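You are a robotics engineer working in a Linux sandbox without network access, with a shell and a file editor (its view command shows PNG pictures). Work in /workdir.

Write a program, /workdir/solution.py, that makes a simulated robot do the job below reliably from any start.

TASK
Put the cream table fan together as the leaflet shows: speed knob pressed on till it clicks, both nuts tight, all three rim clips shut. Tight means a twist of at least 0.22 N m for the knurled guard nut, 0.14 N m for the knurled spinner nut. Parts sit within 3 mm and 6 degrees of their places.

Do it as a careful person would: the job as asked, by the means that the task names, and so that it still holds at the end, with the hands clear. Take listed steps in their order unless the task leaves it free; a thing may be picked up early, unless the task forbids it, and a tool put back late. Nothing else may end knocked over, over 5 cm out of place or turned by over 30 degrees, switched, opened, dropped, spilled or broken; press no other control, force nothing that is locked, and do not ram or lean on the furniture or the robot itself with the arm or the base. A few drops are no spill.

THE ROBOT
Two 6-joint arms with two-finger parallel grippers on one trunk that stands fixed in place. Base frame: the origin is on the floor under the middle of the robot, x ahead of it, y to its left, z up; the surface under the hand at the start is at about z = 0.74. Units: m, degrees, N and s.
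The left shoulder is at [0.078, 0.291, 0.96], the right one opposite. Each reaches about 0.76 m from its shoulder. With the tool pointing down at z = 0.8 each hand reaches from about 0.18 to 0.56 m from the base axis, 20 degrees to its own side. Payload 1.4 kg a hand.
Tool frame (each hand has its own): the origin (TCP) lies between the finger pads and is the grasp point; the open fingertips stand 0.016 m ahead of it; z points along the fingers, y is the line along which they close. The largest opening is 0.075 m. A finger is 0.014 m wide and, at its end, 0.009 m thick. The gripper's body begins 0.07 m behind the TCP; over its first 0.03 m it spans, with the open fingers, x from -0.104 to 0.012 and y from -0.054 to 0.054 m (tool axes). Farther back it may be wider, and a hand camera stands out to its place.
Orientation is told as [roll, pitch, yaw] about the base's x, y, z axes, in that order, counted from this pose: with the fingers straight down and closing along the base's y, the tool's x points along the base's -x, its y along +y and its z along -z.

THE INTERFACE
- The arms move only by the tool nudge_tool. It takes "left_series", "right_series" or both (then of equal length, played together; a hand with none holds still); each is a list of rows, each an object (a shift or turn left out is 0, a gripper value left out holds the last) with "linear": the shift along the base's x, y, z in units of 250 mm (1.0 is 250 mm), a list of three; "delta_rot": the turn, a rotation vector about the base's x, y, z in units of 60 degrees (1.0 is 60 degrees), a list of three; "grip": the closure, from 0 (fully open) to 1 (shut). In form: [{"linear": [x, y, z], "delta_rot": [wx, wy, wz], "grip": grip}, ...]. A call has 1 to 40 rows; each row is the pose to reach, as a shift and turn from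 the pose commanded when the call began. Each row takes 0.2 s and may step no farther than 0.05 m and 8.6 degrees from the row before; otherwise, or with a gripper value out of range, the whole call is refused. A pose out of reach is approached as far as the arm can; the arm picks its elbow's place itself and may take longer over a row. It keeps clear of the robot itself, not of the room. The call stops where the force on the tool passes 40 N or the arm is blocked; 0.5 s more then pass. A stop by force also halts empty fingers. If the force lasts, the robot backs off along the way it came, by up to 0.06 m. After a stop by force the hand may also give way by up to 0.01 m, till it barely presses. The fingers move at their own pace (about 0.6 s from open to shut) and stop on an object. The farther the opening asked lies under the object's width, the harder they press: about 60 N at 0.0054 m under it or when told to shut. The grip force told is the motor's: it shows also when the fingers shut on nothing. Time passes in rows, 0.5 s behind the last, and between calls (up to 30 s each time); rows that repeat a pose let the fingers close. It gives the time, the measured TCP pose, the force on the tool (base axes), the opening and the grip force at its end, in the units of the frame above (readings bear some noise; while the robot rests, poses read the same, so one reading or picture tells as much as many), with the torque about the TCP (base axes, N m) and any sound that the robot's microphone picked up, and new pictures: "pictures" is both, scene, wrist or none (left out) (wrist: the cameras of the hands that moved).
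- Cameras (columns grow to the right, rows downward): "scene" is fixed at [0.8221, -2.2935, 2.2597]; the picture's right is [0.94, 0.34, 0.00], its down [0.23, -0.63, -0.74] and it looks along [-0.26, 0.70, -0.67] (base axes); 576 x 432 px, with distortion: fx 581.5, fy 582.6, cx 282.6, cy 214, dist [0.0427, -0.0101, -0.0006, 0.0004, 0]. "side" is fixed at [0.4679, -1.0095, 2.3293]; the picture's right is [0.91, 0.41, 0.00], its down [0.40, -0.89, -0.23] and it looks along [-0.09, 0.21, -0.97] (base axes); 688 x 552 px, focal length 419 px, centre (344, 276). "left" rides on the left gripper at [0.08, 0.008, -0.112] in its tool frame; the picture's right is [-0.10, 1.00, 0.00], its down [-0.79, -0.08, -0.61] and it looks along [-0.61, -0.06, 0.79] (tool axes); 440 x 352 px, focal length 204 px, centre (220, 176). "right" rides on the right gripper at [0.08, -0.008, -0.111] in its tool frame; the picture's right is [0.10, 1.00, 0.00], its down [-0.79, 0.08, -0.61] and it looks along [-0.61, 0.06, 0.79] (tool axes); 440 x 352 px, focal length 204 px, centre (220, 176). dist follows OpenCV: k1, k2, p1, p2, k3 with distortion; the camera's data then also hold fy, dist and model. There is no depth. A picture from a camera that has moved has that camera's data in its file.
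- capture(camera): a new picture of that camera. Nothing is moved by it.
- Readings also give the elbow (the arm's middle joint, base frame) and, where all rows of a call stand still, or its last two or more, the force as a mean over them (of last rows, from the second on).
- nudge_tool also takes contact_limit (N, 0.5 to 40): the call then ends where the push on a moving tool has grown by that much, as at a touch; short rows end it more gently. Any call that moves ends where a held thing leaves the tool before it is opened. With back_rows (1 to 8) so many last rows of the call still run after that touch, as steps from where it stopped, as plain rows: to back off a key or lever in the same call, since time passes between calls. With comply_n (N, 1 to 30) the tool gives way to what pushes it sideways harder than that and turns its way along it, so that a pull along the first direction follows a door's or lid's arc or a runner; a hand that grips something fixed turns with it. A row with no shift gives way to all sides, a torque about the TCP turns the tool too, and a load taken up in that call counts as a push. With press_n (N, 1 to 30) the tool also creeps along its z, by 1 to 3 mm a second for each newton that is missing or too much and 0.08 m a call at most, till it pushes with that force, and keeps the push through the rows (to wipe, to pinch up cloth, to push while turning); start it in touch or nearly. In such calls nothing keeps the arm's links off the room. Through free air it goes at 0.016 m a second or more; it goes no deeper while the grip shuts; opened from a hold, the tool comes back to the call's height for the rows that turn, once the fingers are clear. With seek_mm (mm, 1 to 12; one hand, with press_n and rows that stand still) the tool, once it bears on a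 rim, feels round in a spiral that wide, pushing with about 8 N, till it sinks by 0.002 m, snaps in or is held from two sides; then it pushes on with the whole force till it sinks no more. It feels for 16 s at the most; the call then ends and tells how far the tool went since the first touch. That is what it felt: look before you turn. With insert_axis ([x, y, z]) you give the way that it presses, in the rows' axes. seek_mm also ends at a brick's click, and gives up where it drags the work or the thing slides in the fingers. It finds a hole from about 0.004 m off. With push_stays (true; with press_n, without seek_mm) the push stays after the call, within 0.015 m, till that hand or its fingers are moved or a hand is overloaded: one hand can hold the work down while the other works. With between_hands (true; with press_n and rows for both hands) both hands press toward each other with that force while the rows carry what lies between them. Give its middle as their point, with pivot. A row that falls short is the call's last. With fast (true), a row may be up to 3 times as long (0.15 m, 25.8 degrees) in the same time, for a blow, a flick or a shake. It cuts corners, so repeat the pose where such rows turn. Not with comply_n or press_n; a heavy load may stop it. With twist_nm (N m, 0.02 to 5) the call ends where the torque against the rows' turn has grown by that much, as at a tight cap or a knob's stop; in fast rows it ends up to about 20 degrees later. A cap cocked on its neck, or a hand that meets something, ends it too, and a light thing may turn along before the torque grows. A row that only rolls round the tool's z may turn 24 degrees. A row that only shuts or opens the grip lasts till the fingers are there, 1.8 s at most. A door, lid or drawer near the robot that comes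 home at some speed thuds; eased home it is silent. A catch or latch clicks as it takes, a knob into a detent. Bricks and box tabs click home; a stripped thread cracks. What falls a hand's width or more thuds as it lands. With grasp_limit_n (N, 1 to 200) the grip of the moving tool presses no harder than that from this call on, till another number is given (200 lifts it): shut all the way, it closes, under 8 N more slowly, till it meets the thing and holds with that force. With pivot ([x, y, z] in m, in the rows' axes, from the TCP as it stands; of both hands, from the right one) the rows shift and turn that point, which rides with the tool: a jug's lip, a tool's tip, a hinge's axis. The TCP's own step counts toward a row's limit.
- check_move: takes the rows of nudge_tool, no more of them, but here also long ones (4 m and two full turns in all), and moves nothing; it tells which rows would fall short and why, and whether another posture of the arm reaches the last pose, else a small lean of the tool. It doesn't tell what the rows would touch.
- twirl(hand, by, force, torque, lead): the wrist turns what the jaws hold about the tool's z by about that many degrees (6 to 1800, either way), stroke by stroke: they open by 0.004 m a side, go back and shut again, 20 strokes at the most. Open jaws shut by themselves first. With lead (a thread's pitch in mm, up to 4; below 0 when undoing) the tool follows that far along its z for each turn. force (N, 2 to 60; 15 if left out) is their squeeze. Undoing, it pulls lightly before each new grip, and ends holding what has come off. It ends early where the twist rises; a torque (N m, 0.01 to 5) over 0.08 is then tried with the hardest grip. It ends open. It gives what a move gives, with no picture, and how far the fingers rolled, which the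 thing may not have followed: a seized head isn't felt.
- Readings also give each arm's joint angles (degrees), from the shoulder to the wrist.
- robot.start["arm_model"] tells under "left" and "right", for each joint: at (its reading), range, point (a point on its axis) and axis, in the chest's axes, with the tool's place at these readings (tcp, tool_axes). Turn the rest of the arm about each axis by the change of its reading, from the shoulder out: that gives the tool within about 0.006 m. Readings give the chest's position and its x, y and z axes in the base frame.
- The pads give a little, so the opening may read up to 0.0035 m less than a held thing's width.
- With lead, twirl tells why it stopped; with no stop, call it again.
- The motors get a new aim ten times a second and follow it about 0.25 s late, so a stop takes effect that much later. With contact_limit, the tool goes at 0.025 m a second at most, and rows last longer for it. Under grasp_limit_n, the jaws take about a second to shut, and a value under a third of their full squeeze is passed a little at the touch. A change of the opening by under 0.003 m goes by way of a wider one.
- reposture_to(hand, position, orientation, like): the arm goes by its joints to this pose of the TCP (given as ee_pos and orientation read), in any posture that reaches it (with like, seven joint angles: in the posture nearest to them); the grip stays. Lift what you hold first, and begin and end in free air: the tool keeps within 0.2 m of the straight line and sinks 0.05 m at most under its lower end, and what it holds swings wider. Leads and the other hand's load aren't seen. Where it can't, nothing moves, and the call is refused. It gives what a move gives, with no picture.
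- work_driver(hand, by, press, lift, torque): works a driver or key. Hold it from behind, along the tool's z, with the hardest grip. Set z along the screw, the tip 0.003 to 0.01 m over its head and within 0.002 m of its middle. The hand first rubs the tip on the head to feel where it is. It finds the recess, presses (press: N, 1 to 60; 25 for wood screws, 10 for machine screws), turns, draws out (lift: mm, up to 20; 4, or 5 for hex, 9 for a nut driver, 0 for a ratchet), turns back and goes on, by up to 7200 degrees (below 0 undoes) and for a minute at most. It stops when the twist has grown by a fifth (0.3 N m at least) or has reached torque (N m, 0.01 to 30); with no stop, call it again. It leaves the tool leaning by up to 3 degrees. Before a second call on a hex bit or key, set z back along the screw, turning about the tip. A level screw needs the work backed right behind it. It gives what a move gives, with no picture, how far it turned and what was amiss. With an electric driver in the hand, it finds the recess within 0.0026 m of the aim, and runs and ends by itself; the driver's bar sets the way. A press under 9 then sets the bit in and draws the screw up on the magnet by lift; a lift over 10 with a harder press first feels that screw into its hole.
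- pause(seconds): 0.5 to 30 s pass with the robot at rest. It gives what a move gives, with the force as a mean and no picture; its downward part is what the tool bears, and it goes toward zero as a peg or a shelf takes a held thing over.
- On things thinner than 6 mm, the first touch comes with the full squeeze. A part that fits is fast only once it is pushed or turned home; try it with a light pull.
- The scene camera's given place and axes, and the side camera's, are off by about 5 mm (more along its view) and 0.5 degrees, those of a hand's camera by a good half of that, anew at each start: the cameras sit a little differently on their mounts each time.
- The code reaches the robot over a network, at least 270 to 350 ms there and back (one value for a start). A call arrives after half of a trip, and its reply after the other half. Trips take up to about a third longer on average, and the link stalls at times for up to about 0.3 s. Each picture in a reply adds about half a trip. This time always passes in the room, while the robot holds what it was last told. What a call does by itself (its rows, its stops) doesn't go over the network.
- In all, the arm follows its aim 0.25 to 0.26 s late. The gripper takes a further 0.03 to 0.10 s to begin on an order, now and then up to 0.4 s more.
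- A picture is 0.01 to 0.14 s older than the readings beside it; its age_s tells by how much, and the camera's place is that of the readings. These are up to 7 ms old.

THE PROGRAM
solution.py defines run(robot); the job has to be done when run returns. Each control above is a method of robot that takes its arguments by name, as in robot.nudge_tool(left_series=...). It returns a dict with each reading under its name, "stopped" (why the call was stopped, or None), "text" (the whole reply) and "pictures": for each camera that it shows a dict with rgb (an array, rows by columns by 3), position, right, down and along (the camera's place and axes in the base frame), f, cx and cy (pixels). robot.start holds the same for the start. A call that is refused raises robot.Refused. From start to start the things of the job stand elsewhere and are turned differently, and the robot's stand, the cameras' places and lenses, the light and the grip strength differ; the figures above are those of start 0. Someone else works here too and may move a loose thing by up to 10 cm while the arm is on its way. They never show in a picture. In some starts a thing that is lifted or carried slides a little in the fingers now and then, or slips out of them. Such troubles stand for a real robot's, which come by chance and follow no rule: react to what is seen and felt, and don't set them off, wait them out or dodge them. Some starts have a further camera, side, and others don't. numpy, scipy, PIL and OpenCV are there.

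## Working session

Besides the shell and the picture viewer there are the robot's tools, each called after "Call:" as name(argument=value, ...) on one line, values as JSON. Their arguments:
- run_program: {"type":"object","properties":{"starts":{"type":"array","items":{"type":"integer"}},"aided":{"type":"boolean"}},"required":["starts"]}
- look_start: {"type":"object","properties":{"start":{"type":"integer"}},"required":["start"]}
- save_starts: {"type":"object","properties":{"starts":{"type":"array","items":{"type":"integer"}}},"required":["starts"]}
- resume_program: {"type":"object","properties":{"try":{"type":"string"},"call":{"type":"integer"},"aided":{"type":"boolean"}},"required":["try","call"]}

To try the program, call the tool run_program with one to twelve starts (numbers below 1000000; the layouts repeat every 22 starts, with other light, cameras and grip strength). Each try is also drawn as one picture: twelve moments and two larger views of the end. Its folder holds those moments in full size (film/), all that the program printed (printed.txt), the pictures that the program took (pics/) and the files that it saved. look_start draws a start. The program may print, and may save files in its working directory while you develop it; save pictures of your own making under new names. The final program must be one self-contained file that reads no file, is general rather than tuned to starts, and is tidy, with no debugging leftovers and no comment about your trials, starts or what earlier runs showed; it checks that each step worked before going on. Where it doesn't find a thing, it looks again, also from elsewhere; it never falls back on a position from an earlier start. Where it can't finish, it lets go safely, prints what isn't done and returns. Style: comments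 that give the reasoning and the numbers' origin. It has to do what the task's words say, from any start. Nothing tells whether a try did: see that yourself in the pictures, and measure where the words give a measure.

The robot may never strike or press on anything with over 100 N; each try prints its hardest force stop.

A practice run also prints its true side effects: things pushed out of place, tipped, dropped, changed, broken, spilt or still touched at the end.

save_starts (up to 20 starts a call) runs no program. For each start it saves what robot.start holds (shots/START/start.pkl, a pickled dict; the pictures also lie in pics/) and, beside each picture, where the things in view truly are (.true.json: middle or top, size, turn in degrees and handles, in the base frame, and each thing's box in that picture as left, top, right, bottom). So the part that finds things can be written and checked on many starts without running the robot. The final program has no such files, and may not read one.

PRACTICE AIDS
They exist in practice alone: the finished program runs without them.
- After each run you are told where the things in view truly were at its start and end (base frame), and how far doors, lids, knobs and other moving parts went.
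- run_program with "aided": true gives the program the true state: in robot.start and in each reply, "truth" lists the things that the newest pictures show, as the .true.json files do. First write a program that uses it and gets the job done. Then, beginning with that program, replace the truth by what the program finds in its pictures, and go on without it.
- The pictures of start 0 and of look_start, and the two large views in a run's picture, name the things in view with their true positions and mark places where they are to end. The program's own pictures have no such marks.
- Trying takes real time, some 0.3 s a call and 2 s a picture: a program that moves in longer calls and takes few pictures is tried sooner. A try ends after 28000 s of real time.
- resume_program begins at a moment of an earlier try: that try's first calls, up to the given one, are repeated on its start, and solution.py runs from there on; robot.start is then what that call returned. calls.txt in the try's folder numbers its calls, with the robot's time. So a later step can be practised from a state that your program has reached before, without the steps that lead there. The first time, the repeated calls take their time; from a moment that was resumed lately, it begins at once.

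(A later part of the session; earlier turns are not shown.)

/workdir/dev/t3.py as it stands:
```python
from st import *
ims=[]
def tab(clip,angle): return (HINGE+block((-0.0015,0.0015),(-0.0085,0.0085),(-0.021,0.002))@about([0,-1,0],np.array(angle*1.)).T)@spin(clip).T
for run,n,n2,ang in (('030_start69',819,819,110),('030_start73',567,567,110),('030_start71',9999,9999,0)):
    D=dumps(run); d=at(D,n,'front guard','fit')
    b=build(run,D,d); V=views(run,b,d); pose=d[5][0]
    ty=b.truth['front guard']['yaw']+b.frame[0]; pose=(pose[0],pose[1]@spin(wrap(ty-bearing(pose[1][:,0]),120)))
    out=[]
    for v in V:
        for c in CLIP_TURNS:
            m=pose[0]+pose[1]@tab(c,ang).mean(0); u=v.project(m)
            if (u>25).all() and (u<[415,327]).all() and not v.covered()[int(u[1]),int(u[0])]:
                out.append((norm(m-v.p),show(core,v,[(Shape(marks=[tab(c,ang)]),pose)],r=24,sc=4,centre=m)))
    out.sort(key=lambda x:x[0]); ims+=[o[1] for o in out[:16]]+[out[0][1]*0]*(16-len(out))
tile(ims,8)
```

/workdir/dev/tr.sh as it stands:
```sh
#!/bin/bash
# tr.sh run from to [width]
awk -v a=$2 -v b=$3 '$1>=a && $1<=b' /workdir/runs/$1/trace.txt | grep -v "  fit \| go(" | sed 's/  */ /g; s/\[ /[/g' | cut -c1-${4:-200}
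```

```bash
cd /workdir; dev/tr.sh 042_start227 76 120 170; echo; dev/tr.sh 042_start228 145 195 170; grep -n "slipped\|left the tool" runs/0[23]*/printed.txt runs/040*/printed.txt | head -20; ls runs | grep -c "^03[0-8]\|^040"
```

```text
 76 172 refit(speed knob,(v),(0.004,0.004,0.001,0,0,3),(8,6,4,3,2,1.5)) -> True [481.6 141. 739.7] y-0.0 t0.0 
 76 172 confirm(speed knob,(v)) -> None [481.6 141. 739.7] y-0.0 t0.0 
 79 176 refit(speed knob,(v),(0.002,0.002,0.001,0,0,3),(8,6,4,3,2,1.5)) -> True [482.6 140.7 739.8] y-0.0 t0.0 
 79 176 confirm(speed knob,(v),0.002) -> None [482.6 140.7 739.8] y-0.0 t0.0 
 80 180 settle(right,[0.478 0.137 0.76 ],.) -> 0.0002101 
 81 181 grip(right,0) -> {} w25.1 F56.7 
 82 184 XX pick the speed knob has slipped out of the fingers
 82 184 XX fetch the speed knob has slipped out of the fingers
 82 184 XX put_on the speed knob has slipped out of the fingers
 82 184 XX fit_knob the speed knob has slipped out of the fingers
 82 184 clear_hands()
 83 185 !! right stopped in row 1 (right hand): the held thing left the tool; the commanded pose is now the measured one | stopped in row 1 (right hand): the held thing l
 83 185 XX go the right hand was stopped in row 1 (right hand): the held thing left the tool; the commanded pose is now the measured one
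 83 185 XX clear_hands the right hand was stopped in row 1 (right hand): the held thing left the tool; the commanded pose is now the measured one
 83 185 clear_hands()
 85 192 find_again(speed knob)
 86 196 watch(left,[0.481 0.14 0.74 ],f,(0.25,0.31),(speed knob)) -> True 
 88 202 watch(left,[0.481 0.14 0.74 ],f,(0.25,0.31),(speed knob)) -> True 
 92 214 watch(right,[0.481 0.14 0.74 ],f,(0.25,0.31),(speed knob)) -> True 
 95 221 watch(right,[0.481 0.14 0.74 ],f,(0.25,0.31),(speed knob)) -> True 
 98 228 locate_dropped(speed knob,(v,v,v,v)) -> True [480.5 138.9 740. ] y0.1 t0.0 
 98 228 FOUND speed knob [480.5 138.9 749. ] tilt 0 from fan [-126.6 163.3 9. ]
 98 228 fit_knob()
 98 228 put_on(speed knob,[0. -0.098 0.024],None,0.03,0.009,0.003)
 98 228 fetch(speed knob,{},None)
 98 228 pick(speed knob,Plan(1.44 right row8 way6 turn0))
 99 233 grip(right,0.0506,30) -> {} w51.0 F0.3 
 103 242 refit(speed knob,(v),(0.004,0.004,0.001,0,0,3),(8,6,4,3,2,1.5)) -> False [480.5 138.9 740. ] y0.1 t0.0 
 103 242 XX confirm the speed knob is not where it was
 103 242 XX pick the speed knob is not where it was
 103 242 XX fetch the speed knob is not where it was
 103 242 XX put_on the speed knob is not where it was
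 103 242 XX fit_knob the speed knob is not where it was
 103 242 clear_hands()
 105 249 find_again(speed knob)
 106 253 watch(left,[0.481 0.139 0.74 ],f,(0.25,0.31),(speed knob)) -> True 
 108 259 watch(left,[0.481 0.139 0.74 ],f,(0.25,0.31),(speed knob)) -> True 
 112 271 watch(right,[0.481 0.139 0.74 ],f,(0.25,0.31),(speed knob)) -> True 
 115 278 watch(right,[0.481 0.139 0.74 ],f,(0.25,0.31),(speed knob)) -> True 
 118 285 locate(speed knob,(v,v,v,v)) -> True [543.4 211.3 740.5] y-0.0 t0.0 
 118 285 FOUND speed knob [543.4 211.3 749.5] tilt 0 from fan [-123. 259.2 9.5]
 118 285 fit_knob()
 118 285 put_on(speed knob,[0. -0.098 0.024],None,0.03,0.009,0.003)
 118 285 fetch(speed knob,{},None)
 118 285 relay(speed knob,f,right)
 118 285 pick(speed knob,Plan(1.58 left row9 way4 turn220))
 119 290 grip(left,0.0506,30) -> {} w51.2 F0.0 

 145 331 grip(right,0.03,30) -> {} w29.7 F0.1 
 148 336 refit(rear guard,(v),(0.004,0.004,0.001,0,0,3),(8,6,4,3,2,1.5)) -> True [587.6 -228.5 739.8] y131.0 t0.0 
 148 336 confirm(rear guard,(v)) -> None [587.6 -228.5 739.8] y131.0 t0.0 
 150 339 refit(rear guard,(v),(0.002,0.002,0.001,0,0,3),(8,6,4,3,2,1.5)) -> True [587.9 -228.5 740.1] y130.2 t0.0 
 150 339 confirm(rear guard,(v),0.002) -> None [587.9 -228.5 740.1] y130.2 t0.0 
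 151 343 settle(right,[0.504 -0.259 0.776],.) -> 0.0006124 
 152 344 grip(right,0) -> {} w4.1 F56.8 
 154 346 track_load(right,(v)) -> None [582.3 -227.7 772. ] y131.2 t1.1 
 154 346 = -> Plan(2.20 right row2 way7 turn180) 
 154 346 bring(right,([0. 0. 0.149],.),0.068,0.0175)
 156 351 !! right stopped in row 9 (right hand): the held thing left the tool; the commanded pose is now the measured one | stopped in row 9 (right hand): the held thing 
 156 351 XX go the rear guard has slipped out of the fingers
 156 351 XX bring the rear guard has slipped out of the fingers
 156 351 XX put_on the rear guard has slipped out of the fingers
 156 351 XX fit_rear_guard the rear guard has slipped out of the fingers
 156 351 clear_hands()
 157 354 find_again(rear guard)
 159 361 watch(left,[0.55 -0.167 0.875],f,(0.25,0.31),(rear guard)) -> True 
 163 369 watch(left,[0.55 -0.167 0.875],f,(0.25,0.31),(rear guard)) -> True 
 167 380 watch(right,[0.55 -0.167 0.875],f,(0.25,0.31),(rear guard)) -> True 
 170 387 watch(right,[0.55 -0.167 0.875],f,(0.25,0.31),(rear guard)) -> True 
 173 392 locate_dropped(rear guard,(v,v,v,v)) -> True [534.6 -232.9 740.2] y134.4 t0.0 cpu8
 174 406 watch(left,[0.535 -0.233 0.74 ],f,(0.25,0.31),(rear guard)) -> True 
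 178 412 watch(left,[0.535 -0.233 0.74 ],f,(0.25,0.31),(rear guard)) -> True 
 182 424 watch(right,[0.535 -0.233 0.74 ],f,(0.25,0.31),(rear guard)) -> True 
 186 432 watch(right,[0.535 -0.233 0.74 ],f,(0.25,0.31),(rear guard)) -> True 
 190 439 locate_dropped(rear guard,(v,v,v,v)) -> True [534.3 -233.3 739.4] y135.2 t0.0 cpu26
 190 439 FOUND rear guard [534.3 -233.3 756.4] tilt 0 from fan [139.4 -71.4 16.7]
 190 439 fit_rear_guard()
 190 439 look_ahead()
 190 439 plan_drag(f) -> Drag(2.08 right [-28. 48.5] [-65. -112.6 0. ]) 
 190 439 put_on(rear guard,[0. 0. 0.149],180,0.068,0.0135)
 190 439 fetch(rear guard,{},180)
 190 439 pick(rear guard,Plan(2.20 right row11 way5 turn180))
 191 470 grip(right,0.03,30) -> {} w30.1 F0.2 
 194 476 refit(rear guard,(v),(0.004,0.004,0.001,0,0,3),(8,6,4,3,2,1.5)) -> True [535.4 -232.7 740.1] y134.3 t0.0 
 194 476 confirm(rear guard,(v)) -> None [535.4 -232.7 740.1] y134.3 t0.0 
runs/027_start1/printed.txt:4:fit_guard_nut: the guard nut has slipped out of the fingers
runs/027_start1/printed.txt:5:fit_guard_nut: the guard nut has slipped out of the fingers
runs/027_start1/printed.txt:6:fit_front_guard: the front guard has slipped out of the fingers
runs/027_start1/printed.txt:7:fit_front_guard: the front guard has slipped out of the fingers
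runs/028_start31/printed.txt:1:fit_front_guard: the front guard has slipped out of the fingers
runs/032_start130/printed.txt:2:fit_propeller: the right hand was stopped in row 4 (right hand): the held thing left the tool; the commanded pose is now the measured one
runs/034_start137/printed.txt:1:fit_knob: the speed knob has slipped out of the fingers
79
```

```bash
cd /workdir; cat src/f_plan.py
```

```text
# ---------------------------------------------------------------- finding free ways

CHEST = box([0.0, 0.0, 0.86], [0.16, 0.45, 0.05])   # the plate that the shoulders stand on
GAP = 0.015                                         # least room on free ways: the soft arm cuts corners by a centimetre
FOREARM_BERTH = 0.03                                # the robot itself stops a hand 4 cm from the other forearm
NEIGHBOURS = unit(np.delete(np.transpose(grid(*[(-1.0, 0.0, 1.0)] * 3)), 13, 0))


class Cell(Body):
    """The robot among the things on the bench."""

    def __init__(self, robot):
        self.fan, self.knob, self.rear, self.nut = make_fan(), make_knob(), make_rear_guard(), make_guard_nut()
        self.propeller, self.spinner, self.front = make_propeller(), make_spinner(), make_front_guard()
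        # The large ones first: where they stand, the small ones need not be sought.
        self.things = [self.fan, self.front, self.propeller, self.rear, self.nut, self.knob, self.spinner]
        super().__init__(robot)
        self.area = np.zeros((0, 2))    # outline of a part of the bench that is sure to be free for the parts
        self.clutter = lambda points: np.ones(points.shape[:-1])    # distance to whatever else stands about
        self.random = np.random.default_rng(0)

    def take(self, reply):
        super().take(reply)
        for thing in self.things:
            if thing.holder:
                thing.pose = compose(thing.holder.pose(), thing.in_hand)
        return reply

    def held(self, arm):
        return next((thing for thing in self.things if thing.holder is arm), None)

    def load(self, arm):
        """Points of what a hand holds, in its tool's frame."""
        thing = self.held(arm)
        return np.zeros((0, 3)) if thing is None else thing.in_hand[0] + thing.outline @ thing.in_hand[1].T

    def other_arm(self, arm):
        """Distance function of the other arm, with a centimetre to spare for the roughness of its balls."""
        other = self.other(arm)
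        centres, radii = arm_balls(other, other.joints(), other.width)
        few = np.r_[:FINGER_COUNT:7, FINGER_COUNT:len(radii)]
        centres, radii = centres[few], np.maximum(radii[few], 0.008) + 0.01
        radii[-FOREARM:] += FOREARM_BERTH
        return lambda points: (cdist(points.reshape(-1, 3), centres) - radii).min(1).reshape(points.shape[:-1])

    def between_arms(self, arm, centres, radii):
        """How far an arm's balls keep from the other arm."""
        return clearance([self.other_arm(arm)], centres, radii + FOREARM_BERTH * (np.arange(len(radii))[::-1] < FOREARM))

    def known_obstacles(self, arm, but=()):
        """Distance functions of the bench, the trunk and the things."""
        # A thing whose place is not known may stand anywhere on the bench.
        top = TABLE + max([0.0] + [thing.height for thing in self.things if thing.pose is None])
        things = [t.distance for t in self.things if t.pose is not None and t.holder is not arm and t not in but]
        return [lambda points: points[..., 2] - top, CHEST] + things

    def room(self, arm, q, margin):
        """Least distance between all else and the arm with its load, at true joint angles q; -1 out of reach."""
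        fine = arm.margin(q) > margin
        gap = np.full(fine.shape, -1.0)
        if fine.any():
            centres, radii = arm_balls(arm, q[fine], arm.width)
            p, R = arm.forward(q[fine])[:2]
            load = self.load(arm)
            centres, radii = np.concatenate([p[:, None] + load @ inverse(R), centres], 1), np.r_[np.zeros(len(load)), radii]
            gap[fine] = np.minimum(clearance(self.known_obstacles(arm) + [self.clutter], centres, radii),
                                   self.between_arms(arm, centres, radii))
            if len(load):       # what is carried stays over the bench, and tilts by 35 degrees more at most
                spot, axes = compose((p, R), self.held(arm).in_hand)
                tipped = np.degrees(np.arccos(axes[:, 2, 2].clip(-1, 1))) > self.held(arm).tilt + 35
                gap[fine] -= tipped | ~inside(self.area, spot[:, :2], 0.015)
        return gap

    def escape(self, arm, q, room, gap):
        """The shortest straight move of the tool that gains room up to a gap, and loses none on the way."""
        here = room(q[None])[0]
        if here >= gap:
            return q[None]
        p, R = arm.forward(q)[:2]
        ways, lengths = np.r_[[-R[:, 2], unit(UP - R[:, 2])], NEIGHBOURS], np.arange(0.008, 0.081, 0.008)
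        paths = arm.solve(p + ways[:, None] * lengths[:, None], R)
        rooms = room(paths)
        marks = np.minimum(rooms, gap) - 0.05 * lengths + 0.001 * ways[:, 2:]
        marks[np.minimum.accumulate(rooms, 1) < here - 0.0005] = -1
        way, end = np.unravel_index(marks.argmax(), marks.shape)
        return np.r_[q[None], paths[way, :end + 1]] if marks[way, end] > here else q[None]

    def waypoints(self, arm, start, goal, count):
        """Random joint angles round the straight way: half of them anywhere, half with the tool above that way."""
        q = start + self.random.uniform(0, 1, (count, 1)) * (goal - start)
        noise = self.random.uniform(0.2, 1, (count, 1)) * self.random.normal(size=(count, 6))
        p, R = arm.forward(q)[:2]
        above = arm.solve(p + 0.09 * noise[:, :3] + self.random.uniform(0, 0.2, (count, 1)) * UP, turn(0.3 * noise[:, 3:]) @ R)
        return np.where(np.isfinite(above) & (np.arange(count) % 2 == 0)[:, None], above, q + 0.6 * noise)

    def connect(self, arm, start, goal, room, gap, rounds):
        """A path that keeps a gap, found by growing trees from both ends till they see each other; or None."""
        def leg(a, b):
            return np.linspace(a, b, 3 + int(np.abs(b - a).max() / 0.025))

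        def free(a, b):
            return all((room(leg(a, b)[part]) > gap).all() for part in (slice(2, None, 5), slice(None)))

        def pruned(chain):
            """The chain without the waypoints that are not needed, and with the others drawn in."""
            kept = [0]
            while kept[-1] < len(chain) - 1:
                kept.append(next((k for k in range(len(chain) - 1, kept[-1] + 1, -1) if free(chain[kept[-1]], chain[k])), kept[-1] + 1))
            chain = [chain[k] for k in kept]
            for share in (0.5, 0.3, 0.15):
                for k in range(1, len(chain) - 1):
                    nearer = chain[k] + share * ((chain[k - 1] + chain[k + 1]) / 2 - chain[k])
                    if free(chain[k - 1], nearer) and free(nearer, chain[k + 1]):
                        chain[k] = nearer
            return chain

        def apart(chains, q):
            weights = [1, 1, 1, 0.5, 0.4, 0.3]      # the joints near the shoulder move the hand most
            return cdist(np.array([chain[-1] for chain in chains]) * weights, q * weights)

        if free(start, goal):
            return leg(start, goal)
        trees = [[start]], [[goal]]                 # each branch is the chain of joint angles from its root
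        for k in range(rounds):
            tree, facing = trees[k % 2], trees[1 - k % 2]
            targets = self.waypoints(arm, start, goal, 20)
            roots = [tree[i] for i in apart(tree, targets).argmin(0)]
            ends = np.array([root[-1] for root in roots])
            steps = (targets - ends) / np.abs(targets - ends).max(1, keepdims=True)
            shoots = ends[:, None] + steps[:, None] * np.arange(0.025, 0.4, 0.025)[:, None]
            lengths = np.cumprod(room(shoots) > gap + 0.001, 1).sum(1)
            fresh = [root + [shoot[n - 2]] for root, shoot, n in zip(roots, shoots, lengths) if n > 1]
            tree += fresh
            if not fresh:
                continue
            distances = apart(facing, np.array([chain[-1] for chain in fresh]))
            for j in np.argsort(distances.min(0))[:5]:
                partner = facing[distances[:, j].argmin()]
                if free(fresh[j][-1], partner[-1]):
                    chain = pruned(fresh[j] + partner[::-1])[::1 - 2 * (k % 2)]
                    return np.concatenate([leg(a, b) for a, b in zip(chain, chain[1:])])
        return None

    def route(self, arm, goal):
        """Joint angles out into the free, through it (with a wide berth where there is room) and in to a goal; or None."""
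        start = arm.joints()
        # The robot's own steering may let a nearly straight elbow lock: the way is no straighter than it has to be.
        margin, slack = min(3.0, arm.margin(start) - 0.5), min(0.025, arm.slack(start), arm.slack(goal)) - 0.003
        room = lambda q: np.where(arm.slack(q) > slack, self.room(arm, q, margin), -1.0)
        if room(goal[None])[0] < 0:
            return None
        for gap, rounds in ((0.035, 10), (GAP, 120)):
            first, last = self.escape(arm, start, room, gap), self.escape(arm, goal, room, gap)[::-1]
            least = min(gap, *room(np.array([first[-1], last[0]])))
            if least > gap - GAP:
                middle = self.connect(arm, first[-1], last[0], room, least - 0.002, rounds)
                if middle is not None:
                    return [first, middle, last]
        return None

    def go(self, arm, pose):
        """Go to a pose on a free path, if there is one; returns whether there was."""
        pieces = self.route(arm, arm.solve(*pose))
        for piece, step in zip(pieces or [], (0.02, 0.035, 0.02)):
            stopped = len(piece) > 1 and self.follow(arm, piece[1:], step=0.02 if arm.reserve else step)["stopped"]
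            if stopped:
                raise Trouble(f"the {arm.name} hand was {stopped}")
        return pieces is not None

    def travel(self, arm, pose):
        if not self.go(arm, pose):
            raise Trouble(f"the {arm.name} hand finds no free way to {np.round(pose[0], 3)}")

    def send(self, arm, pose, width):
        """Send an empty hand to work at a pose, with its fingers so far open and the other hand out of the way."""
        self.park(self.other(arm))
        if abs(arm.width - width) > 0.002:
            self.grip(arm, width, 30)
        self.travel(arm, pose)

    def park(self, arm):
        """Take a hand out of the way: high, beside its shoulder."""
        rest = np.array([0.28, 0.38 * arm.side, 1.04]), tool(15 * arm.side, 22)
        if norm(arm.pose()[0] - rest[0]) > 0.03:
            self.travel(arm, rest)

    def facing(self, arm, point):
        return float(bearing(point - arm.shoulder))

    def camera(self, arm, p, R):
        """Where the camera is when the tool is at p, R."""
        eye, axes = arm.mount
        return p + apply(R, eye + arm.errors[6:9]), R @ axes

    def watch(self, arm, target, liking, distances=(0.16, 0.2, 0.25, 0.31), through=()):
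        """Bring a hand to where its camera has a point in plain sight; returns whether there was such a place.

        liking: gives marks to the directions in which the camera would look.
        through: things that do not count as blocking the sight."""
        azimuth, lean, distance, roll = grid(self.facing(arm, target) + np.arange(-75, 76, 12.5),
                                             np.arange(-10, 71, 8.0), distances, [-25.0, 0.0, 25.0])
        R = tool(azimuth, lean, roll)
        eye, axes = self.camera(arm, np.zeros(3), R)
        sight = axes @ unit([0, -0.38, 1])      # the part of the picture that the gripper leaves free
        p = target - distance[:, None] * sight - eye
        q = arm.solve(p, R)
        good = (self.room(arm, q, 8.0) > GAP + 0.005) & (arm.slack(q) > 0.012)
        # The other arm goes on working, and needs room for that.
        balls = arm_balls(arm, q[good], arm.width)
        good[good] = np.minimum(self.between_arms(arm, *balls), clearance([self.clutter], *balls)) > 0.04
        ray = target - sight[good, None] * (distance[good, None] * np.linspace(0.2, 0.85, 12))[..., None]
        good[good] = clearance(self.known_obstacles(arm, through)[2:] + [self.other_arm(arm), self.clutter], ray, 0.0) > 0.003
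        marks = liking(sight) - 4 * distance - 0.002 * np.abs(roll) - 0.05 * norm(np.nan_to_num(q) - arm.joints())
        marks += 20 * np.minimum(arm.slack(q), 0.035)
        return any(self.go(arm, (p[k], R[k])) for k in [k for k in np.argsort(-marks) if good[k]][:3])
```

```bash
cd /workdir; cat src/e_shapes.py src/d_tint.py
```

```text
# ---------------------------------------------------------------- the fan and its parts
# Sizes in m, measured in close pictures of the hands' cameras. Each thing has its origin in the
# middle of its foot; the fan has it under the shaft, with x along the hinge and the nose at -y.

STEM = np.array([0.0, -0.0976, 0.023])      # foot of the knob's stem
STEM_TOP = 0.033
FACE = 0.1495                               # the motor's face
PIN = 0.027                                 # a pin stands so far to either side on the face, along x
BOSS_TOP = 0.163                            # thread of the guard nut
COLLAR_TOP = 0.1675                         # the propeller rests here
SHAFT_TOP = 0.2025                          # thread of the spinner nut
BLADE = np.array([[17, -8, 3], [50, -35, 5], [63, -32, 7], [74, -16, 10], [76.5, -1, 12.5], [74, 21, 15.5],
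                  [66, 37, 18.5], [49.5, 45.5, 23], [20, 7, 22]]) / 1000
CLIP_TURNS = (90.0, 210.0, 330.0)           # the first clip goes to the fan's back
CAP = lathe((0.0247, 0.0437), (0.0247, 0.054), (0.022, 0.0565))    # on the front guard
CAGE = np.array([0.0935, 0.0935, 0.056])                            # half axes of the two guards together
HINGE = np.array([0.0955, 0.0, 0.006])      # of a clip that lies along x
CLIP_ANGLES = np.array([0.0, 28, 40, 55, 70, 85, 100, 110])     # from under 25 degrees a clip snaps shut


class Thing:
    """A part: how it looks, what room it takes and where it is."""

    def __init__(self, name, shape, sign, bodies, radius, height, period=None, turn_in=None, extra=()):
        self.name, self.shape, self.sign, self.bodies = name, shape, sign, bodies
        self.radius, self.height = radius, height
        self.period = period    # degrees after which it looks the same; None for a round thing
        self.turn_in = turn_in  # tells the turn of a thing whose outline does not
        self.pose = None
        self.yaws = np.arange(0, period, 10.0) if period and not turn_in else [0.0]     # that its sign tells apart
        self.small = radius < 0.03
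        self.strayed = False    # it is no longer at its pose
        self.dropped = False    # and it may not be standing on the bench either
        self.holder = None      # the arm that holds it
        self.in_hand = self.as_gripped = self.as_slid = None    # its pose in that tool's frame
        self.on_fan = None      # its pose in the fan's frame, once it has been put there
        self.outline = np.concatenate([cloud[::1 + len(cloud) // 30] for cloud in shape.solids + shape.marks + list(extra)])
        self.span = norm(self.outline[:, :2]).max() + 0.005

    @property
    def p(self):
        return self.pose[0]

    @property
    def yaw(self):
        return float(bearing(self.pose[1][:, 0]))

    @property
    def tilt(self):
        return float(np.degrees(np.arccos(np.clip(self.pose[1][2, 2], -1, 1))))

    def at(self, local):
        return self.pose[0] + np.asarray(local) @ self.pose[1].T

    def on_bench(self, pose):
        """A pose, moved up or down till the thing touches the bench."""
        return raised(pose, TABLE - pose[0][2] - (self.outline @ pose[1][2]).min())

    def distance(self, points, bodies=None):
        local = (points - self.pose[0]) @ self.pose[1]
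        # Far from the thing, its distance need not be exact.
        found = np.maximum(norm(local[..., :2]) - self.span, local[..., 2] - self.height)
        near = found < 0.12
        found[near] = np.min([body(local[near]) for body in bodies or self.bodies], 0)
        return found

    def covers(self):
        return [self.at(solid) for solid in self.shape.solids]


def make_fan():
    base = np.r_[lathe((0.0626, 0.001), (0.0626, 0.013), (0.0606, 0.0226)),
                 lathe((0.0344, 0.001), (0.0344, 0.013), (0.0322, 0.0226), centre=(0, -0.0876))]
    motor = lathe((0.035, 0.072), (0.041, 0.088), (0.041, 0.143), (0.0385, FACE))
    yoke = [block((s * 0.0425, s * 0.0485), (-0.0118, 0.0118), (0.0226, 0.117)) for s in (1, -1)]
    hinge = [lathe((0.0096, s * 0.0485), (0.0096, s * 0.0563))[:, [2, 0, 1]] + [0, 0, 0.1043] for s in (1, -1)]
    shape = Shape([base, motor, lathe((0.0036, COLLAR_TOP), (0.0036, SHAFT_TOP))] + yoke,
                  hinge + [lathe((0.0145, FACE), (0.0145, BOSS_TOP)),
                           lathe((0.003, STEM[2]), (0.003, STEM_TOP), centre=STEM[:2])],
                  [(circle(0.0385, FACE), 1)])
    bodies = [tube(0, 0.063, 0, 0.023), tube(0, 0.049, 0, 0.023, (0, -0.044)), tube(0, 0.035, 0, 0.023, (0, -0.088)),
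              tube(0, 0.003, 0, STEM_TOP, STEM[:2]), tube(0, 0.041, 0.07, FACE), tube(0, 0.015, 0.1, BOSS_TOP),
              tube(0, 0.004, 0.1, SHAFT_TOP), box([0, 0, 0.06], [0.057, 0.012, 0.057])]
    sign = Sign(0.02, CREAM, [base], limit=0.3)
    return Thing("fan", shape, sign, bodies, 0.063, SHAFT_TOP, 360)


def make_knob():
    shape = Shape([lathe((0.0133, 0.0008), (0.0133, 0.0165), (0.0122, 0.018))], 
                  rings=[(circle(0.0122, 0.018), 0), (circle(0.0133, 0), 0)])
    return Thing("speed knob", shape, Sign(0.014, BLUE, shape.solids), [tube(0, 0.0133, 0, 0.018)], 0.0133, 0.018)


def wrong_way_up(views, pose, height):
    """Whether the knob or the spinner nut is the other way round than a pose says: only its foot has a bore."""
    spots = np.r_[circle(0.001, 0)[::9], circle(0.0025, 0)[::4], circle(0.008, 0)[::3]]
    votes = 0.0
    for view in views:
        facing = pose[1][:, 2] @ unit(view.p - pose[0])
        light = tint_at([view], pose[0] + (spots + height * (facing > 0) * UP)[None] @ pose[1].T, LIGHT)[0]
        # A bore is darker than the face round it by 0.35 to 1, and a plain face is even to 0.1.
        bore = np.median(light[-12:]) - light[:-12].min() - 0.22
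        if np.isfinite(bore) and abs(facing) > 0.3:
            votes += facing * min(bore, 0.3) / norm(view.p - pose[0])
    return votes > 0


def pin_holes_turn(views, pose, turns, covers):
    """By which of the turns the rear guard lies off a pose: its two pin holes are darker than the plate round them."""
    spots = np.r_[circle(0.0012, 0.0015, (PIN, 0))[::6], circle(0.005, 0.0015, (PIN, 0))[::6]]
    points = pose[0] + spots @ inverse(pose[1] @ spin(np.r_[turns, turns + 180]))
    light = np.array([tint_at([view], points, LIGHT, covers) for view in views])
    dark = np.clip(np.nan_to_num(light[..., 6:].mean(2) - light[..., :6].mean(2)), -0.2, 0.2)
    return summit(turns, dark.reshape(-1, len(turns)).sum(0))


def make_rear_guard():
    pin_holes = [(circle(0.0024, 0.0015, (x, 0)), -1) for x in (PIN, -PIN)]
    shape = Shape(marks=[lathe((0.0899, 0.0315), (0.0899, 0.033))],
                  rings=[(circle(0.0364, 0.0015), 1), (circle(0.0147, 0.0015), -1), (circle(0.0847, 0.032), -1),
                         (circle(0.0599, 0.0024), WIRE), (circle(0.0768, 0.0116), WIRE)] + pin_holes)
    bodies = [tube(0, 0.066, 0, 0.004), tube(0.066, 0.08, 0.002, 0.014), tube(0.08, 0.09, 0.012, 0.034)]
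    sign = Sign(0.0015, LIGHT, [circle(0.0364, 0)], holes=[circle(0.0147, 0)])
    return Thing("rear guard", shape, sign, bodies, 0.09, 0.034, 180, pin_holes_turn,
                 [circle(0.036, 0), circle(0.06, 0), circle(0.077, 0.01)])


def make_guard_nut():
    shape = Shape([lathe((0.0221, 0), (0.0221, 0.0148))], rings=[(circle(0.0156, z), 0) for z in (0.0148, 0)])
    return Thing("guard nut", shape, Sign(0.012, -LIGHT, shape.solids), [tube(0, 0.0222, 0, 0.015)], 0.0222, 0.015)


def make_propeller():
    shape = Shape([lathe((0.0198, 0), (0.0198, 0.0255))] + [BLADE @ spin(a).T for a in (0, 120, 240)],
                  rings=[(circle(0.0198, 0.0255), 0), (circle(0.0037, 0.0255), -1)])
    # A blade is steep at the hub and flattens outward: two slabs stand for it.
    slabs = [box(spin(a) @ [x, y, 0.013], half, spin(a) @ about([1, 0, 0], slope)) for a in (0, 120, 240)
             for x, y, half, slope in ((0.028, 0, [0.01, 0.018, 0.001], 35), (0.057, 0.004, [0.02, 0.04, 0.002], 13))]
    return Thing("propeller", shape, Sign(0.015, BLUE, shape.solids), [tube(0, 0.02, 0, 0.0255)] + slabs, 0.077, 0.0255, 120)


def make_spinner():
    shape = Shape([lathe((0.015, 0.0016), (0.0158, 0.0139), (0.0121, 0.019))], 
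                  rings=[(circle(0.0121, 0.019), 0), (circle(0.015, 0), 0)])
    sign = Sign(0.015, CREAM, [circle(0.015, 0)], limit=0.25)
    return Thing("spinner nut", shape, sign, [tube(0, 0.0152, 0, 0.019)], 0.0152, 0.019)


TAB_SEEN = 0.45     # a tab in plain sight gets a mark of 0.6 to 0.9, and the bench or the floor under 0.3


def tab_marks(views, pose, bearings, angles, covers):
    """How a clip's tab would stand out (-1 to 1), for each bearing on the guard and each angle; and from how many pixels.

    At an angle of 0 the tab hangs down from its hinge, shut. It is blue, or white in glare."""
    # Rows across the tab, which is 16 mm wide: two points beside it, five on it, and two beside it.
    across, along = np.meshgrid([-13, -11.5, -6, -3, 0, 3, 6, 11.5, 13], np.linspace(-17, -5, 5))
    tab = np.c_[0 * across.ravel(), across.ravel(), along.ravel()] / 1000
    R = spin(bearings)[:, None] @ about([0, -1, 0], np.asarray(angles, float))
    local = ((spin(bearings) @ HINGE)[:, None, None] + tab @ inverse(R)).reshape(R.shape[:2] + across.shape + (3,))
    points = pose[0] + local @ pose[1].T
    marks, pixels = np.zeros((2,) + R.shape[:2])
    for view in views:
        tint = tint_at([view], points.reshape(-1, len(tab), 3), 1.5 * BLUE + LIGHT, covers).reshape(points.shape[:-1])
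        contrast = tint[..., 2:7].mean(-1) - np.maximum(tint[..., :2].mean(-1), tint[..., 7:].mean(-1))
        # Nothing counts that is seen through the cage, for which an ellipsoid stands.
        sight = pose[1].T @ (view.p - pose[0]) - local[..., 4, :]
        start, way = local[..., 4, :] / CAGE, unit(sight / CAGE)
        contrast[norm(start + np.maximum(-(start * way).sum(-1), 0)[..., None] * way) < 1] = np.nan
        area = 0.016 * 0.018 * np.abs((unit(sight) * R[..., None, :, 0]).sum(-1)) * (view.f / norm(sight)) ** 2
        marks += (area * np.nan_to_num(np.clip(contrast / 0.25, -1, 1))).mean(-1)
        pixels += (area * np.isfinite(contrast)).mean(-1)
    return marks / (pixels + 40), pixels      # a few pixels prove little


def tabs_turn(views, pose, turns, covers):
    """By which of the turns the front guard lies off a pose: only its clips show that, whether open or shut."""
    marks = [tab_marks(views, pose, turns + clip, CLIP_ANGLES, covers)[0].max(1) for clip in CLIP_TURNS]
    marks = np.maximum(marks, 0).sum(0)
    return summit(turns, marks) if marks.max() > TAB_SEEN else None


def make_front_guard():
    shape = Shape(marks=[CAP, lathe((0.0927, 0.0008), (0.0927, 0.0062))],
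                  rings=[(circle(0.058, 0.0388), WIRE), (circle(0.0772, 0.0279), WIRE)])
    dome = [(0.0935, 0.007), (0.087, 0.019), (0.079, 0.029), (0.068, 0.035), (0.055, 0.041), (0.036, 0.044), (0.025, 0.0565)]
    clips = [box(spin(a) @ [0.106, 0, 0.008], [0.013, 0.009, 0.007], spin(a)) for a in CLIP_TURNS]
    sign = Sign(0.0565, BLUE, [circle(0.0235, 0)])
    tab_ends = [block([0.115], (-0.009, 0.009), (0.004, 0.014)) @ spin(a).T for a in CLIP_TURNS]
    return Thing("front guard", shape, sign, [tube(0, r, 0, z) for r, z in dome] + clips, 0.0935, 0.0565, 120, tabs_turn, tab_ends)


# ---------------------------------------------------------------- finding things by their colour

BLUE, LIGHT = np.eye(2)
CREAM = 0.6 * LIGHT - BLUE


def tint_at(views, points, mix, covers=()):
    """A mix of blueness and brightness at a table of points: the median over the views, NaN where none sees.

    Glare, and whatever stands higher or lower than the points, falls elsewhere in each view and drops out."""
    seen = []
    for view in views:
        logs = np.log(view.levels() + 12)       # as logarithms, to which the exposure only adds
        image = (mix[0] * (logs[..., 2] - logs[..., 0]) + mix[1] * logs.mean(2)).astype(np.float32)
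        image[view.hidden(covers)] = np.nan
        pixels = np.clip(view.project(points), -9, 9999).astype(np.float32)
        seen.append(cv2.remap(image, pixels, None, cv2.INTER_LINEAR, borderValue=np.nan))
    seen = np.sort(seen, 0)
    count = np.isfinite(seen).sum(0, keepdims=True)
    return (np.take_along_axis(seen, (count - 1) // 2, 0) + np.take_along_axis(seen, count // 2, 0))[0] / 2


def summit(places, marks):
    """The middle of the highest peak in a series of marks; None where there is no peak."""
    best = marks.argmax()
    if marks[best] <= max(np.median(marks), marks[0], marks[-1], 0):
        return None
    weight = np.maximum(marks - (marks[best] + np.median(marks)) / 2, 0) * (np.abs(places - places[best]) < 7)
    return float(weight @ places / weight.sum())


class Sign:
    """Level patches at one height of a thing that stand out from their surroundings by a tint."""

    CELL = 0.0025   # of the map in which they are sought: about a pixel at the distance of the bench

    def __init__(self, height, mix, patches, holes=(), limit=2.0):
        self.height, self.mix, self.patches, self.holes = height, mix, patches, holes
        self.limit = limit      # to the contrast that counts: else anything gaudy would outdo a pale part

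    def stencil(self, yaw):
        """Masks of the patches, and of them together with a band round them."""
        size = max(norm(patch[:, :2]).max() for patch in self.patches)
        band = int(np.clip(0.7 * size, 0.01, 0.02) / self.CELL)
        half = int(size / self.CELL) + band + 1
        inner = np.zeros((2 * half + 1,) * 2, np.uint8)
        for value, clouds in ((1, self.patches), (0, self.holes)):
            for cloud in clouds:
                cells = (cloud @ spin(yaw).T)[:, 1::-1] / self.CELL + half
                cv2.fillConvexPoly(inner, cv2.convexHull(cells.round().astype(np.int32)), value)
        window = cv2.dilate(inner, cv2.getStructuringElement(cv2.MORPH_ELLIPSE, (2 * band + 1,) * 2))
        return inner.astype(np.float32), window.astype(np.float32)

    def search(self, views, yaws, allowed, covers, floor=TABLE):
        """The likeliest places on a level floor, best first: likeness (up to 1) and pose of each."""
        x, y = np.meshgrid(np.arange(0.1, 0.95, self.CELL), np.arange(-0.6, 0.6, self.CELL), indexing="ij")
        feet = np.stack([x, y, np.full_like(x, floor)], -1)
        image = tint_at(views, feet + self.height * UP, self.mix, covers)
        known = np.isfinite(image).astype(np.float32)
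        image = self.limit * np.tanh(np.nan_to_num(image - np.nanmedian(image)) / self.limit)
        total = lambda values, mask: cv2.filter2D(values, -1, mask, borderType=cv2.BORDER_CONSTANT)
        best, best_yaw = np.zeros(x.shape), np.zeros(x.shape)
        for yaw in yaws:
            # The correlation between the stencil and the map, over the cells that were seen.
            inner, window = self.stencil(yaw)
            count = total(known, window) + 1e-3
            share, mean = total(known, inner) / count, total(image, window) / count
            spread = total(image ** 2, window) / count - mean ** 2 + 0.05 ** 2     # a faint likeness is none
            likeness = (total(image, inner) / count - share * mean) / np.sqrt(np.maximum(share * (1 - share) * spread, 1e-6))
            likeness *= count > 0.7 * window.sum()
            best_yaw[likeness > best] = yaw
            best = np.maximum(best, likeness)
        peaks = (best == cv2.dilate(best, np.ones((11, 11)))) & (best > 0.3)
        peaks[peaks] = allowed(feet[peaks])
        return [(best[peaks][k], (feet[peaks][k], spin(best_yaw[peaks][k]))) for k in np.argsort(-best[peaks])]
```

```bash
cd /workdir; for s in 191 194 195 196 198 199 200 202; do echo "=== $s"; grep "XX fit\|XX turn\|XX find\|TRUTH\|FOUND\|DROPPED" runs/041_start$s/trace.txt | cut -c1-150 | awk '{k=$3$4$5$6$7$8$9$10$11; if(k!=p)print; p=k}' | head -22; done; cat dev/st.py; cat /tmp/t3.py
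```

```text
=== 191
 158   347       DROPPED at [399.3 -97.  812.3] thud
 159   348 XX fit_knob the speed knob has slipped out of the fingers
 160   348 TRUTH speed knob fresh [0.39, -0.089, 0.773] z [0.764, 0.782] yaw 134.0 tilt 0 from fan [-26.4 -96.5  33. ]
 178   394 FOUND speed knob [380.4 -80.9 772. ] tilt 1 from fan [-26.  -96.4  32. ]
 179   394 TRUTH speed knob fresh [0.39, -0.089, 0.773] z [0.764, 0.782] yaw 134.0 tilt 0 from fan [-26.4 -96.5  33. ]
 247   538       DROPPED at [461.8 -22.6 958.1] None
 250   542 XX fit_rear_guard the rear guard has shifted in the fingers
 251   542 TRUTH rear guard fresh [0.662, 0.015, 0.769] z [0.735, 0.803] yaw -100.0 tilt 172 from fan [115.1 158.   29. ]
 264   576 XX fit_rear_guard the rear guard is not where it was
 265   576 TRUTH rear guard fresh [0.662, 0.015, 0.769] z [0.735, 0.803] yaw -100.0 tilt 172 from fan [115.1 158.   29. ]
 354   748 XX find_again the rear guard is not to be seen
 355   748 TRUTH rear guard fresh [0.662, 0.015, 0.769] z [0.735, 0.803] yaw -100.0 tilt 172 from fan [115.1 158.   29. ]
 441   959 XX find_again the rear guard is not to be seen
 442   959 TRUTH rear guard fresh [0.662, 0.015, 0.769] z [0.735, 0.803] yaw -100.0 tilt 172 from fan [115.1 158.   29. ]
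=== 194
  76   165 XX fit_knob the speed knob is not where it was
  77   165 TRUTH speed knob fresh [0.669, 0.032, 0.749] z [0.74, 0.758] yaw 171.0 tilt 0 from fan [-14.9 223.4   9. ]
  95   209 FOUND speed knob [669.6  42.4 748.6] tilt 0 from fan [-12.3 223.8   8.6]
  96   209 TRUTH speed knob fresh [0.669, 0.032, 0.749] z [0.74, 0.758] yaw 171.0 tilt 0 from fan [-14.9 223.4   9. ]
 133   280       DROPPED at [476.4  -4.1 897.4] thud
 134   281 XX fit_knob the speed knob has slipped out of the fingers
 135   281 TRUTH speed knob fresh [0.553, 0.086, 0.749] z [0.74, 0.758] yaw -175.0 tilt 0 from fan [-137.9  188.     9. ]
 166   362 FOUND speed knob [552.5  94.3 750. ] tilt 0 from fan [-135.5  188.9   10. ]
 167   362 TRUTH speed knob fresh [0.553, 0.086, 0.749] z [0.74, 0.758] yaw -175.0 tilt 0 from fan [-137.9  188.     9. ]
 297   636       DROPPED at [ 538.7 -135.6  972.3] None
 298   638 XX fit_guard_nut the guard nut has slipped out of the fingers
 299   638 TRUTH guard nut fresh [0.533, -0.146, 0.907] z [0.899, 0.914] yaw -144.0 tilt 0 from fan [ -0.1  -0.9 167. ]
 316   680 FOUND guard nut [ 536.5 -137.9  906.2] tilt 2 from fan [  0.3  -2.1 165.9]
 317   680 TRUTH guard nut fresh [0.533, -0.146, 0.907] z [0.899, 0.914] yaw -144.0 tilt 0 from fan [ -0.1  -0.9 167. ]
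 571  1379 XX fit_propeller the propeller does not go on
 572  1379 TRUTH propeller fresh [0.534, -0.151, 0.962] z [0.948, 0.976] yaw -47.0 tilt 0 from fan [  3.9  -4.  222. ]
 675  1594       DROPPED at [ 535.9 -135.   977.2] None
 676  1595 XX fit_spinner the spinner nut has slipped out of the fingers
 677  1595 TRUTH spinner nut fresh [0.516, -0.087, 0.906] z [0.888, 0.925] yaw 48.0 tilt 152 from fan [-51.6  32.4 166. ]
 708  1672 FOUND spinner nut [ 584.9 -146.4  879.2] tilt 91 from fan [ 42.1  23.7 138.2]
 709  1672 TRUTH spinner nut fresh [0.516, -0.087, 0.906] z [0.888, 0.925] yaw 48.0 tilt 152 from fan [-51.6  32.4 166. ]
 709  1672 XX turn_up no hand can turn the spinner nut upright
=== 195
  83   188       DROPPED at [384.3 -99.3 888.4] thud
  84   189 XX fit_knob the speed knob has slipped out of the fingers
  85   189 TRUTH speed knob fresh [0.362, -0.047, 0.753] z [0.737, 0.769] yaw 163.0 tilt 91 from fan [-70.5 -77.   13. ]
 119   284 FOUND speed knob [358.3 -39.6 753.2] tilt 90 from fan [-71.1 -76.   13.2]
 120   284 TRUTH speed knob fresh [0.362, -0.047, 0.753] z [0.737, 0.769] yaw 163.0 tilt 91 from fan [-70.5 -77.   13. ]
 120   284 XX turn_up no hand can turn the speed knob upright
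=== 196
 116   240       DROPPED at [ 373.5 -125.9  847.2] None
 117   241 XX fit_knob the speed knob has slipped out of the fingers
 118   241 TRUTH speed knob fresh [0.357, -0.105, 0.749] z [0.74, 0.758] yaw -59.0 tilt 0 from fan [-120.1  -83.5    9. ]
 135   286 FOUND speed knob [ 354.  -111.8  747.6] tilt 0 from fan [-119.1  -84.     7.6]
 136   286 TRUTH speed knob fresh [0.357, -0.105, 0.749] z [0.74, 0.758] yaw -59.0 tilt 0 from fan [-120.1  -83.5    9. ]
 160   328       DROPPED at [ 437.7 -202.6  800.4] thud
 161   330 XX fit_knob the speed knob has slipped out of the fingers
 162   330 TRUTH speed knob fresh [0.314, -0.3, 0.009] z [0.0, 0.018] yaw -177.0 tilt 0 from fan [ -30.8 -262.1 -731. ]
 199   429 FOUND speed knob [ 442.4 -103.3  784.6] tilt 24 from fan [-58.8 -21.5  45. ]
 200   429 TRUTH speed knob fresh [0.314, -0.3, 0.009] z [0.0, 0.018] yaw -177.0 tilt 0 from fan [ -30.8 -262.1 -731. ]
 203   445 XX fit_knob the speed knob is not where it was
 204   445 TRUTH speed knob fresh [0.314, -0.3, 0.009] z [0.0, 0.018] yaw -177.0 tilt 0 from fan [ -30.8 -262.1 -731. ]
 294   624 XX find_again the speed knob is not to be seen
 295   624 TRUTH speed knob fresh [0.314, -0.3, 0.009] z [0.0, 0.018] yaw -177.0 tilt 0 from fan [ -30.8 -262.1 -731. ]
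 325   723 FOUND speed knob [498.6 -71.2 858. ] tilt 90 from fan [-36.9  39.4 118.4]
 326   723 TRUTH speed knob fresh [0.314, -0.3, 0.009] z [0.0, 0.018] yaw -177.0 tilt 0 from fan [ -30.8 -262.1 -731. ]
 326   723 XX turn_up no hand can turn the speed knob upright
=== 198
  84   180       DROPPED at [420.2  46.3 948.7] thud
  85   181 XX fit_knob the speed knob has slipped out of the fingers
  86   181 TRUTH speed knob fresh [0.438, 0.06, 0.749] z [0.74, 0.758] yaw 99.0 tilt 0 from fan [-82.2  77.7   9. ]
 107   228 FOUND speed knob [435.5  69.3 749. ] tilt 0 from fan [-83.4  76.2   9. ]
 108   228 TRUTH speed knob fresh [0.438, 0.06, 0.749] z [0.74, 0.758] yaw 99.0 tilt 0 from fan [-82.2  77.7   9. ]
 163   365 XX fit_knob the speed knob does not go on
 164   365 TRUTH speed knob fresh [0.383, -0.124, 0.787] z [0.777, 0.796] yaw -129.0 tilt 1 from fan [  0.1 -95.9  47. ]
 447  1114       DROPPED at [520.4 -91.  947.1] thud
 448  1115 XX fit_propeller the propeller has slipped out of the fingers
 449  1115 TRUTH propeller fresh [0.56, -0.192, 0.753] z [0.74, 0.766] yaw -169.0 tilt 0 from fan [176.3 -25.5  13. ]
 475  1186 FOUND propeller [ 570.6 -179.4  751.4] tilt 0 from fan [181.6 -17.6  10.2]
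 476  1186 TRUTH propeller fresh [0.56, -0.192, 0.753] z [0.74, 0.766] yaw -169.0 tilt 0 from fan [176.3 -25.5  13. ]
 678  1769       DROPPED at [ 404.    11.  1009.3] thud
 679  1770 XX fit_front_guard the front guard has slipped out of the fingers
 680  1770 TRUTH front guard fresh [0.254, 0.215, 0.768] z [0.74, 0.796] yaw 88.0 tilt 180 from fan [-325.    63.4   28. ]
 763  1946 XX find_again the front guard is not to be seen
 764  1946 TRUTH front guard fresh [0.254, 0.215, 0.768] z [0.74, 0.796] yaw 88.0 tilt 180 from fan [-325.    63.4   28. ]
 846  2148 XX find_again the front guard is not to be seen
 847  2148 TRUTH front guard fresh [0.254, 0.215, 0.768] z [0.74, 0.796] yaw 88.0 tilt 180 from fan [-325.    63.4   28. ]
=== 199
  86   197       DROPPED at [ 376.8 -123.3  812.7] thud
  87   198 XX fit_knob the speed knob has slipped out of the fingers
  88   198 TRUTH speed knob fresh [0.357, -0.079, 0.753] z [0.738, 0.769] yaw 66.0 tilt 91 from fan [-47.5 -84.9  13. ]
 120   288 FOUND speed knob [351.4 -83.3 753.9] tilt 90 from fan [-46.5 -85.4  13.9]
 121   288 TRUTH speed knob fresh [0.357, -0.079, 0.753] z [0.738, 0.769] yaw 66.0 tilt 91 from fan [-47.5 -84.9  13. ]
 121   288 XX turn_up no hand can turn the speed knob upright
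=== 200
  75   164 XX fit_knob the speed knob is not where it was
  76   164 TRUTH speed knob fresh [0.531, 0.174, 0.749] z [0.74, 0.758] yaw 17.0 tilt 0 from fan [-90.8 232.9   9. ]
  92   205 FOUND speed knob [520.8 183.1 750. ] tilt 0 from fan [-89.9 232.4  10. ]
  93   205 TRUTH speed knob fresh [0.531, 0.174, 0.749] z [0.74, 0.758] yaw 17.0 tilt 0 from fan [-90.8 232.9   9. ]
 103   225       DROPPED at [574.1  66.9 974.1] thud
 104   227 XX fit_knob the speed knob has slipped out of the fingers
 105   227 TRUTH speed knob fresh [0.612, 0.135, 0.749] z [0.74, 0.758] yaw 26.0 tilt 0 from fan [ -4.1 256.7   9. ]
 140   312 FOUND speed knob [603.9 146.3 749. ] tilt 0 from fan [ -2.3 256.5   9. ]
 141   312 TRUTH speed knob fresh [0.612, 0.135, 0.749] z [0.74, 0.758] yaw 26.0 tilt 0 from fan [ -4.1 256.7   9. ]
 434  1118       DROPPED at [ 530.6 -219.8  912. ] None
 435  1119 XX fit_propeller the propeller has slipped out of the fingers
 436  1119 TRUTH propeller fresh [0.559, -0.28, 0.753] z [0.74, 0.766] yaw -43.0 tilt 0 from fan [228.9 -92.1  13. ]
 468  1213 FOUND propeller [ 561.1 -264.9  752.1] tilt 1 from fan [226.  -86.6  10.9]
 469  1213 TRUTH propeller fresh [0.559, -0.28, 0.753] z [0.74, 0.766] yaw -43.0 tilt 0 from fan [228.9 -92.1  13. ]
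 693  1872       DROPPED at [473.9 187.6 919.5] None
 694  1874 XX fit_front_guard the front guard has slipped out of the fingers
 695  1874 TRUTH front guard fresh [0.425, 0.164, 0.768] z [0.74, 0.796] yaw -36.0 tilt 0 from fan [-163.6  155.1   28. ]
 721  1950 FOUND front guard [416.2 169.9 769.7] tilt 0 from fan [-165.9  153.6   29.1]
 722  1950 TRUTH front guard fresh [0.425, 0.164, 0.768] z [0.74, 0.796] yaw -36.0 tilt 0 from fan [-163.6  155.1   28. ]
 743  2006 XX fit_front_guard the front guard has slipped out of the fingers
 744  2006 TRUTH front guard fresh [0.447, -0.06, 0.949] z [0.921, 0.977] yaw -40.0 tilt 0 from fan [  0.    0.5 209. ]
 760  2045 FOUND front guard [443.9 -53.8 948.4] tilt 0 from fan [ -0.1  -0.7 207.9]
=== 202
  84   183       DROPPED at [ 375.3 -124.9  826. ] thud
  85   185 XX fit_knob the speed knob has slipped out of the fingers
  86   185 TRUTH speed knob fresh [0.311, -0.004, 0.753] z [0.739, 0.768] yaw 45.0 tilt 89 from fan [-147.8  -87.    13. ]
 110   259 FOUND speed knob [297.9  -8.2 753.4] tilt 90 from fan [-148.3  -87.8   13.4]
 111   259 TRUTH speed knob fresh [0.311, -0.004, 0.753] z [0.739, 0.768] yaw 45.0 tilt 89 from fan [-147.8  -87.    13. ]
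 131   304 XX turn_up the fingers do not get round the speed knob
 132   304 TRUTH speed knob fresh [0.311, -0.004, 0.753] z [0.739, 0.768] yaw 45.0 tilt 89 from fan [-147.8  -87.    13. ]
 214   470 FOUND speed knob [297.7  -7.8 752.4] tilt 0 from fan [-148.7  -87.8   12.4]
 215   470 TRUTH speed knob fresh [0.311, -0.004, 0.753] z [0.739, 0.768] yaw 45.0 tilt 89 from fan [-147.8  -87.    13. ]
 215   470 XX fit_knob no hand can carry the speed knob to the fan
"states from dump.pkl: D=dumps(run); b=build(run,entry,cls); views(run,b,entry)"
import sys,pickle,glob,os; sys.path.insert(0,'/workdir/dev')
from dry import *
from again import log,folder,tile,numbers,show
def dumps(run):
    D=[]; f=open(folder(run)+'/dump.pkl','rb')
    while True:
        try: D.append(pickle.load(f))
        except Exception: return D
def at(D,n,name=None,kind=None): return [d for d in D if d[0]<=n and name in(None,d[2]) and kind in(None,d[1])][-1]
_L={}
def LOG(run):
    if run not in _L: _L[run]=log(run)
    return _L[run]
class Start:
    Refused=ZeroDivisionError
    def __init__(s,run):
        s.start=dict(LOG(run)[0][2]); s.start['pictures']={c:dict(p,rgb=np.zeros((352,440,3),np.uint8)) for c,p in s.start['pictures'].items()}
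def build(run,D,d,cls=Dry):
    b=cls(Start(run)); s=d[6]
    for a,(ch,err,q,tr,read,w) in zip(b.arms,s['arms']):
        a.levelled=Chain(*ch); a.set_errors(err); a.q,a.trailing,a.read,a.width=q,tr,read,w; a.aim=read
    for t in b.things:
        t.pose,h,t.in_hand,t.on_fan,t.strayed=s['things'][t.name][:5]; t.holder=h and getattr(b,h); t.as_gripped=t.in_hand; t.as_slid=None
    b.area=s['area']; f=folder(run)+'/clutter.npy'
    if os.path.exists(f): b.clutter=relief_distance(np.load(f).astype('f4'))
    b.truth,b.frame=s['truth'],s['frame']
    return b
def picture(run,n,hand):
    L=LOG(run); k=numbers(run)[sum(bool(x[2]['pictures']) for x in L[:n])]
    return cv2.imread(folder(run)+f'/pics/{k}_{hand}.png')[...,::-1].copy()
def views(run,b,d):
    out=[]
    for s in d[3]:
        v=View.__new__(View); v.__dict__.update(s); v.arm=getattr(b,s['hand']); v.rgb=picture(run,s['n'],s['hand']); v._levels=v._covered=None; out.append(v)
    return out
import core; core.fit=fit
import sys; sys.path.insert(0,'/workdir/dev')
from dry2 import *
for run in sys.argv[1:]:
  for name in ('knob','spinner'):
    for R0 in [about([1,0,0],180.)]+[about(heading(a),90.) for a in (0,60,90,150,180,270)]:
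        b=stock(run); t=getattr(b,name); t.pose=t.on_bench((t.p,R0)); t0=time.time()
        if name=='spinner': b.place(b.rear,(b.fan.at(REAR_SEAT),b.fan.pose[1])); b.rear.on_fan=relative(b.fan.pose,b.rear.pose)
        def sd(arm,goal,f=b.set_down):
            tl=np.degrees(np.arccos(goal[1][2,2])); b.out+=' tilt %.0f'%tl; f(arm,goal); b.out+=' %s lean %.0f'%(arm.name,np.degrees(np.arccos(-arm.pose()[1][2,2])))
            if tl>45: t.pose=t.on_bench((t.p,about(heading(bearing(goal[1][:,2])+90),90.)))
        b.set_down=sd
        try:
            for _ in range(4):
                if t.tilt>45: b.turn_up(t)
        except Trouble as e: b.out+=' !!! '+str(e)
        print(run,name,R0[:,2].round(1),b.out,'%.0fs'%(time.time()-t0),flush=True)
```

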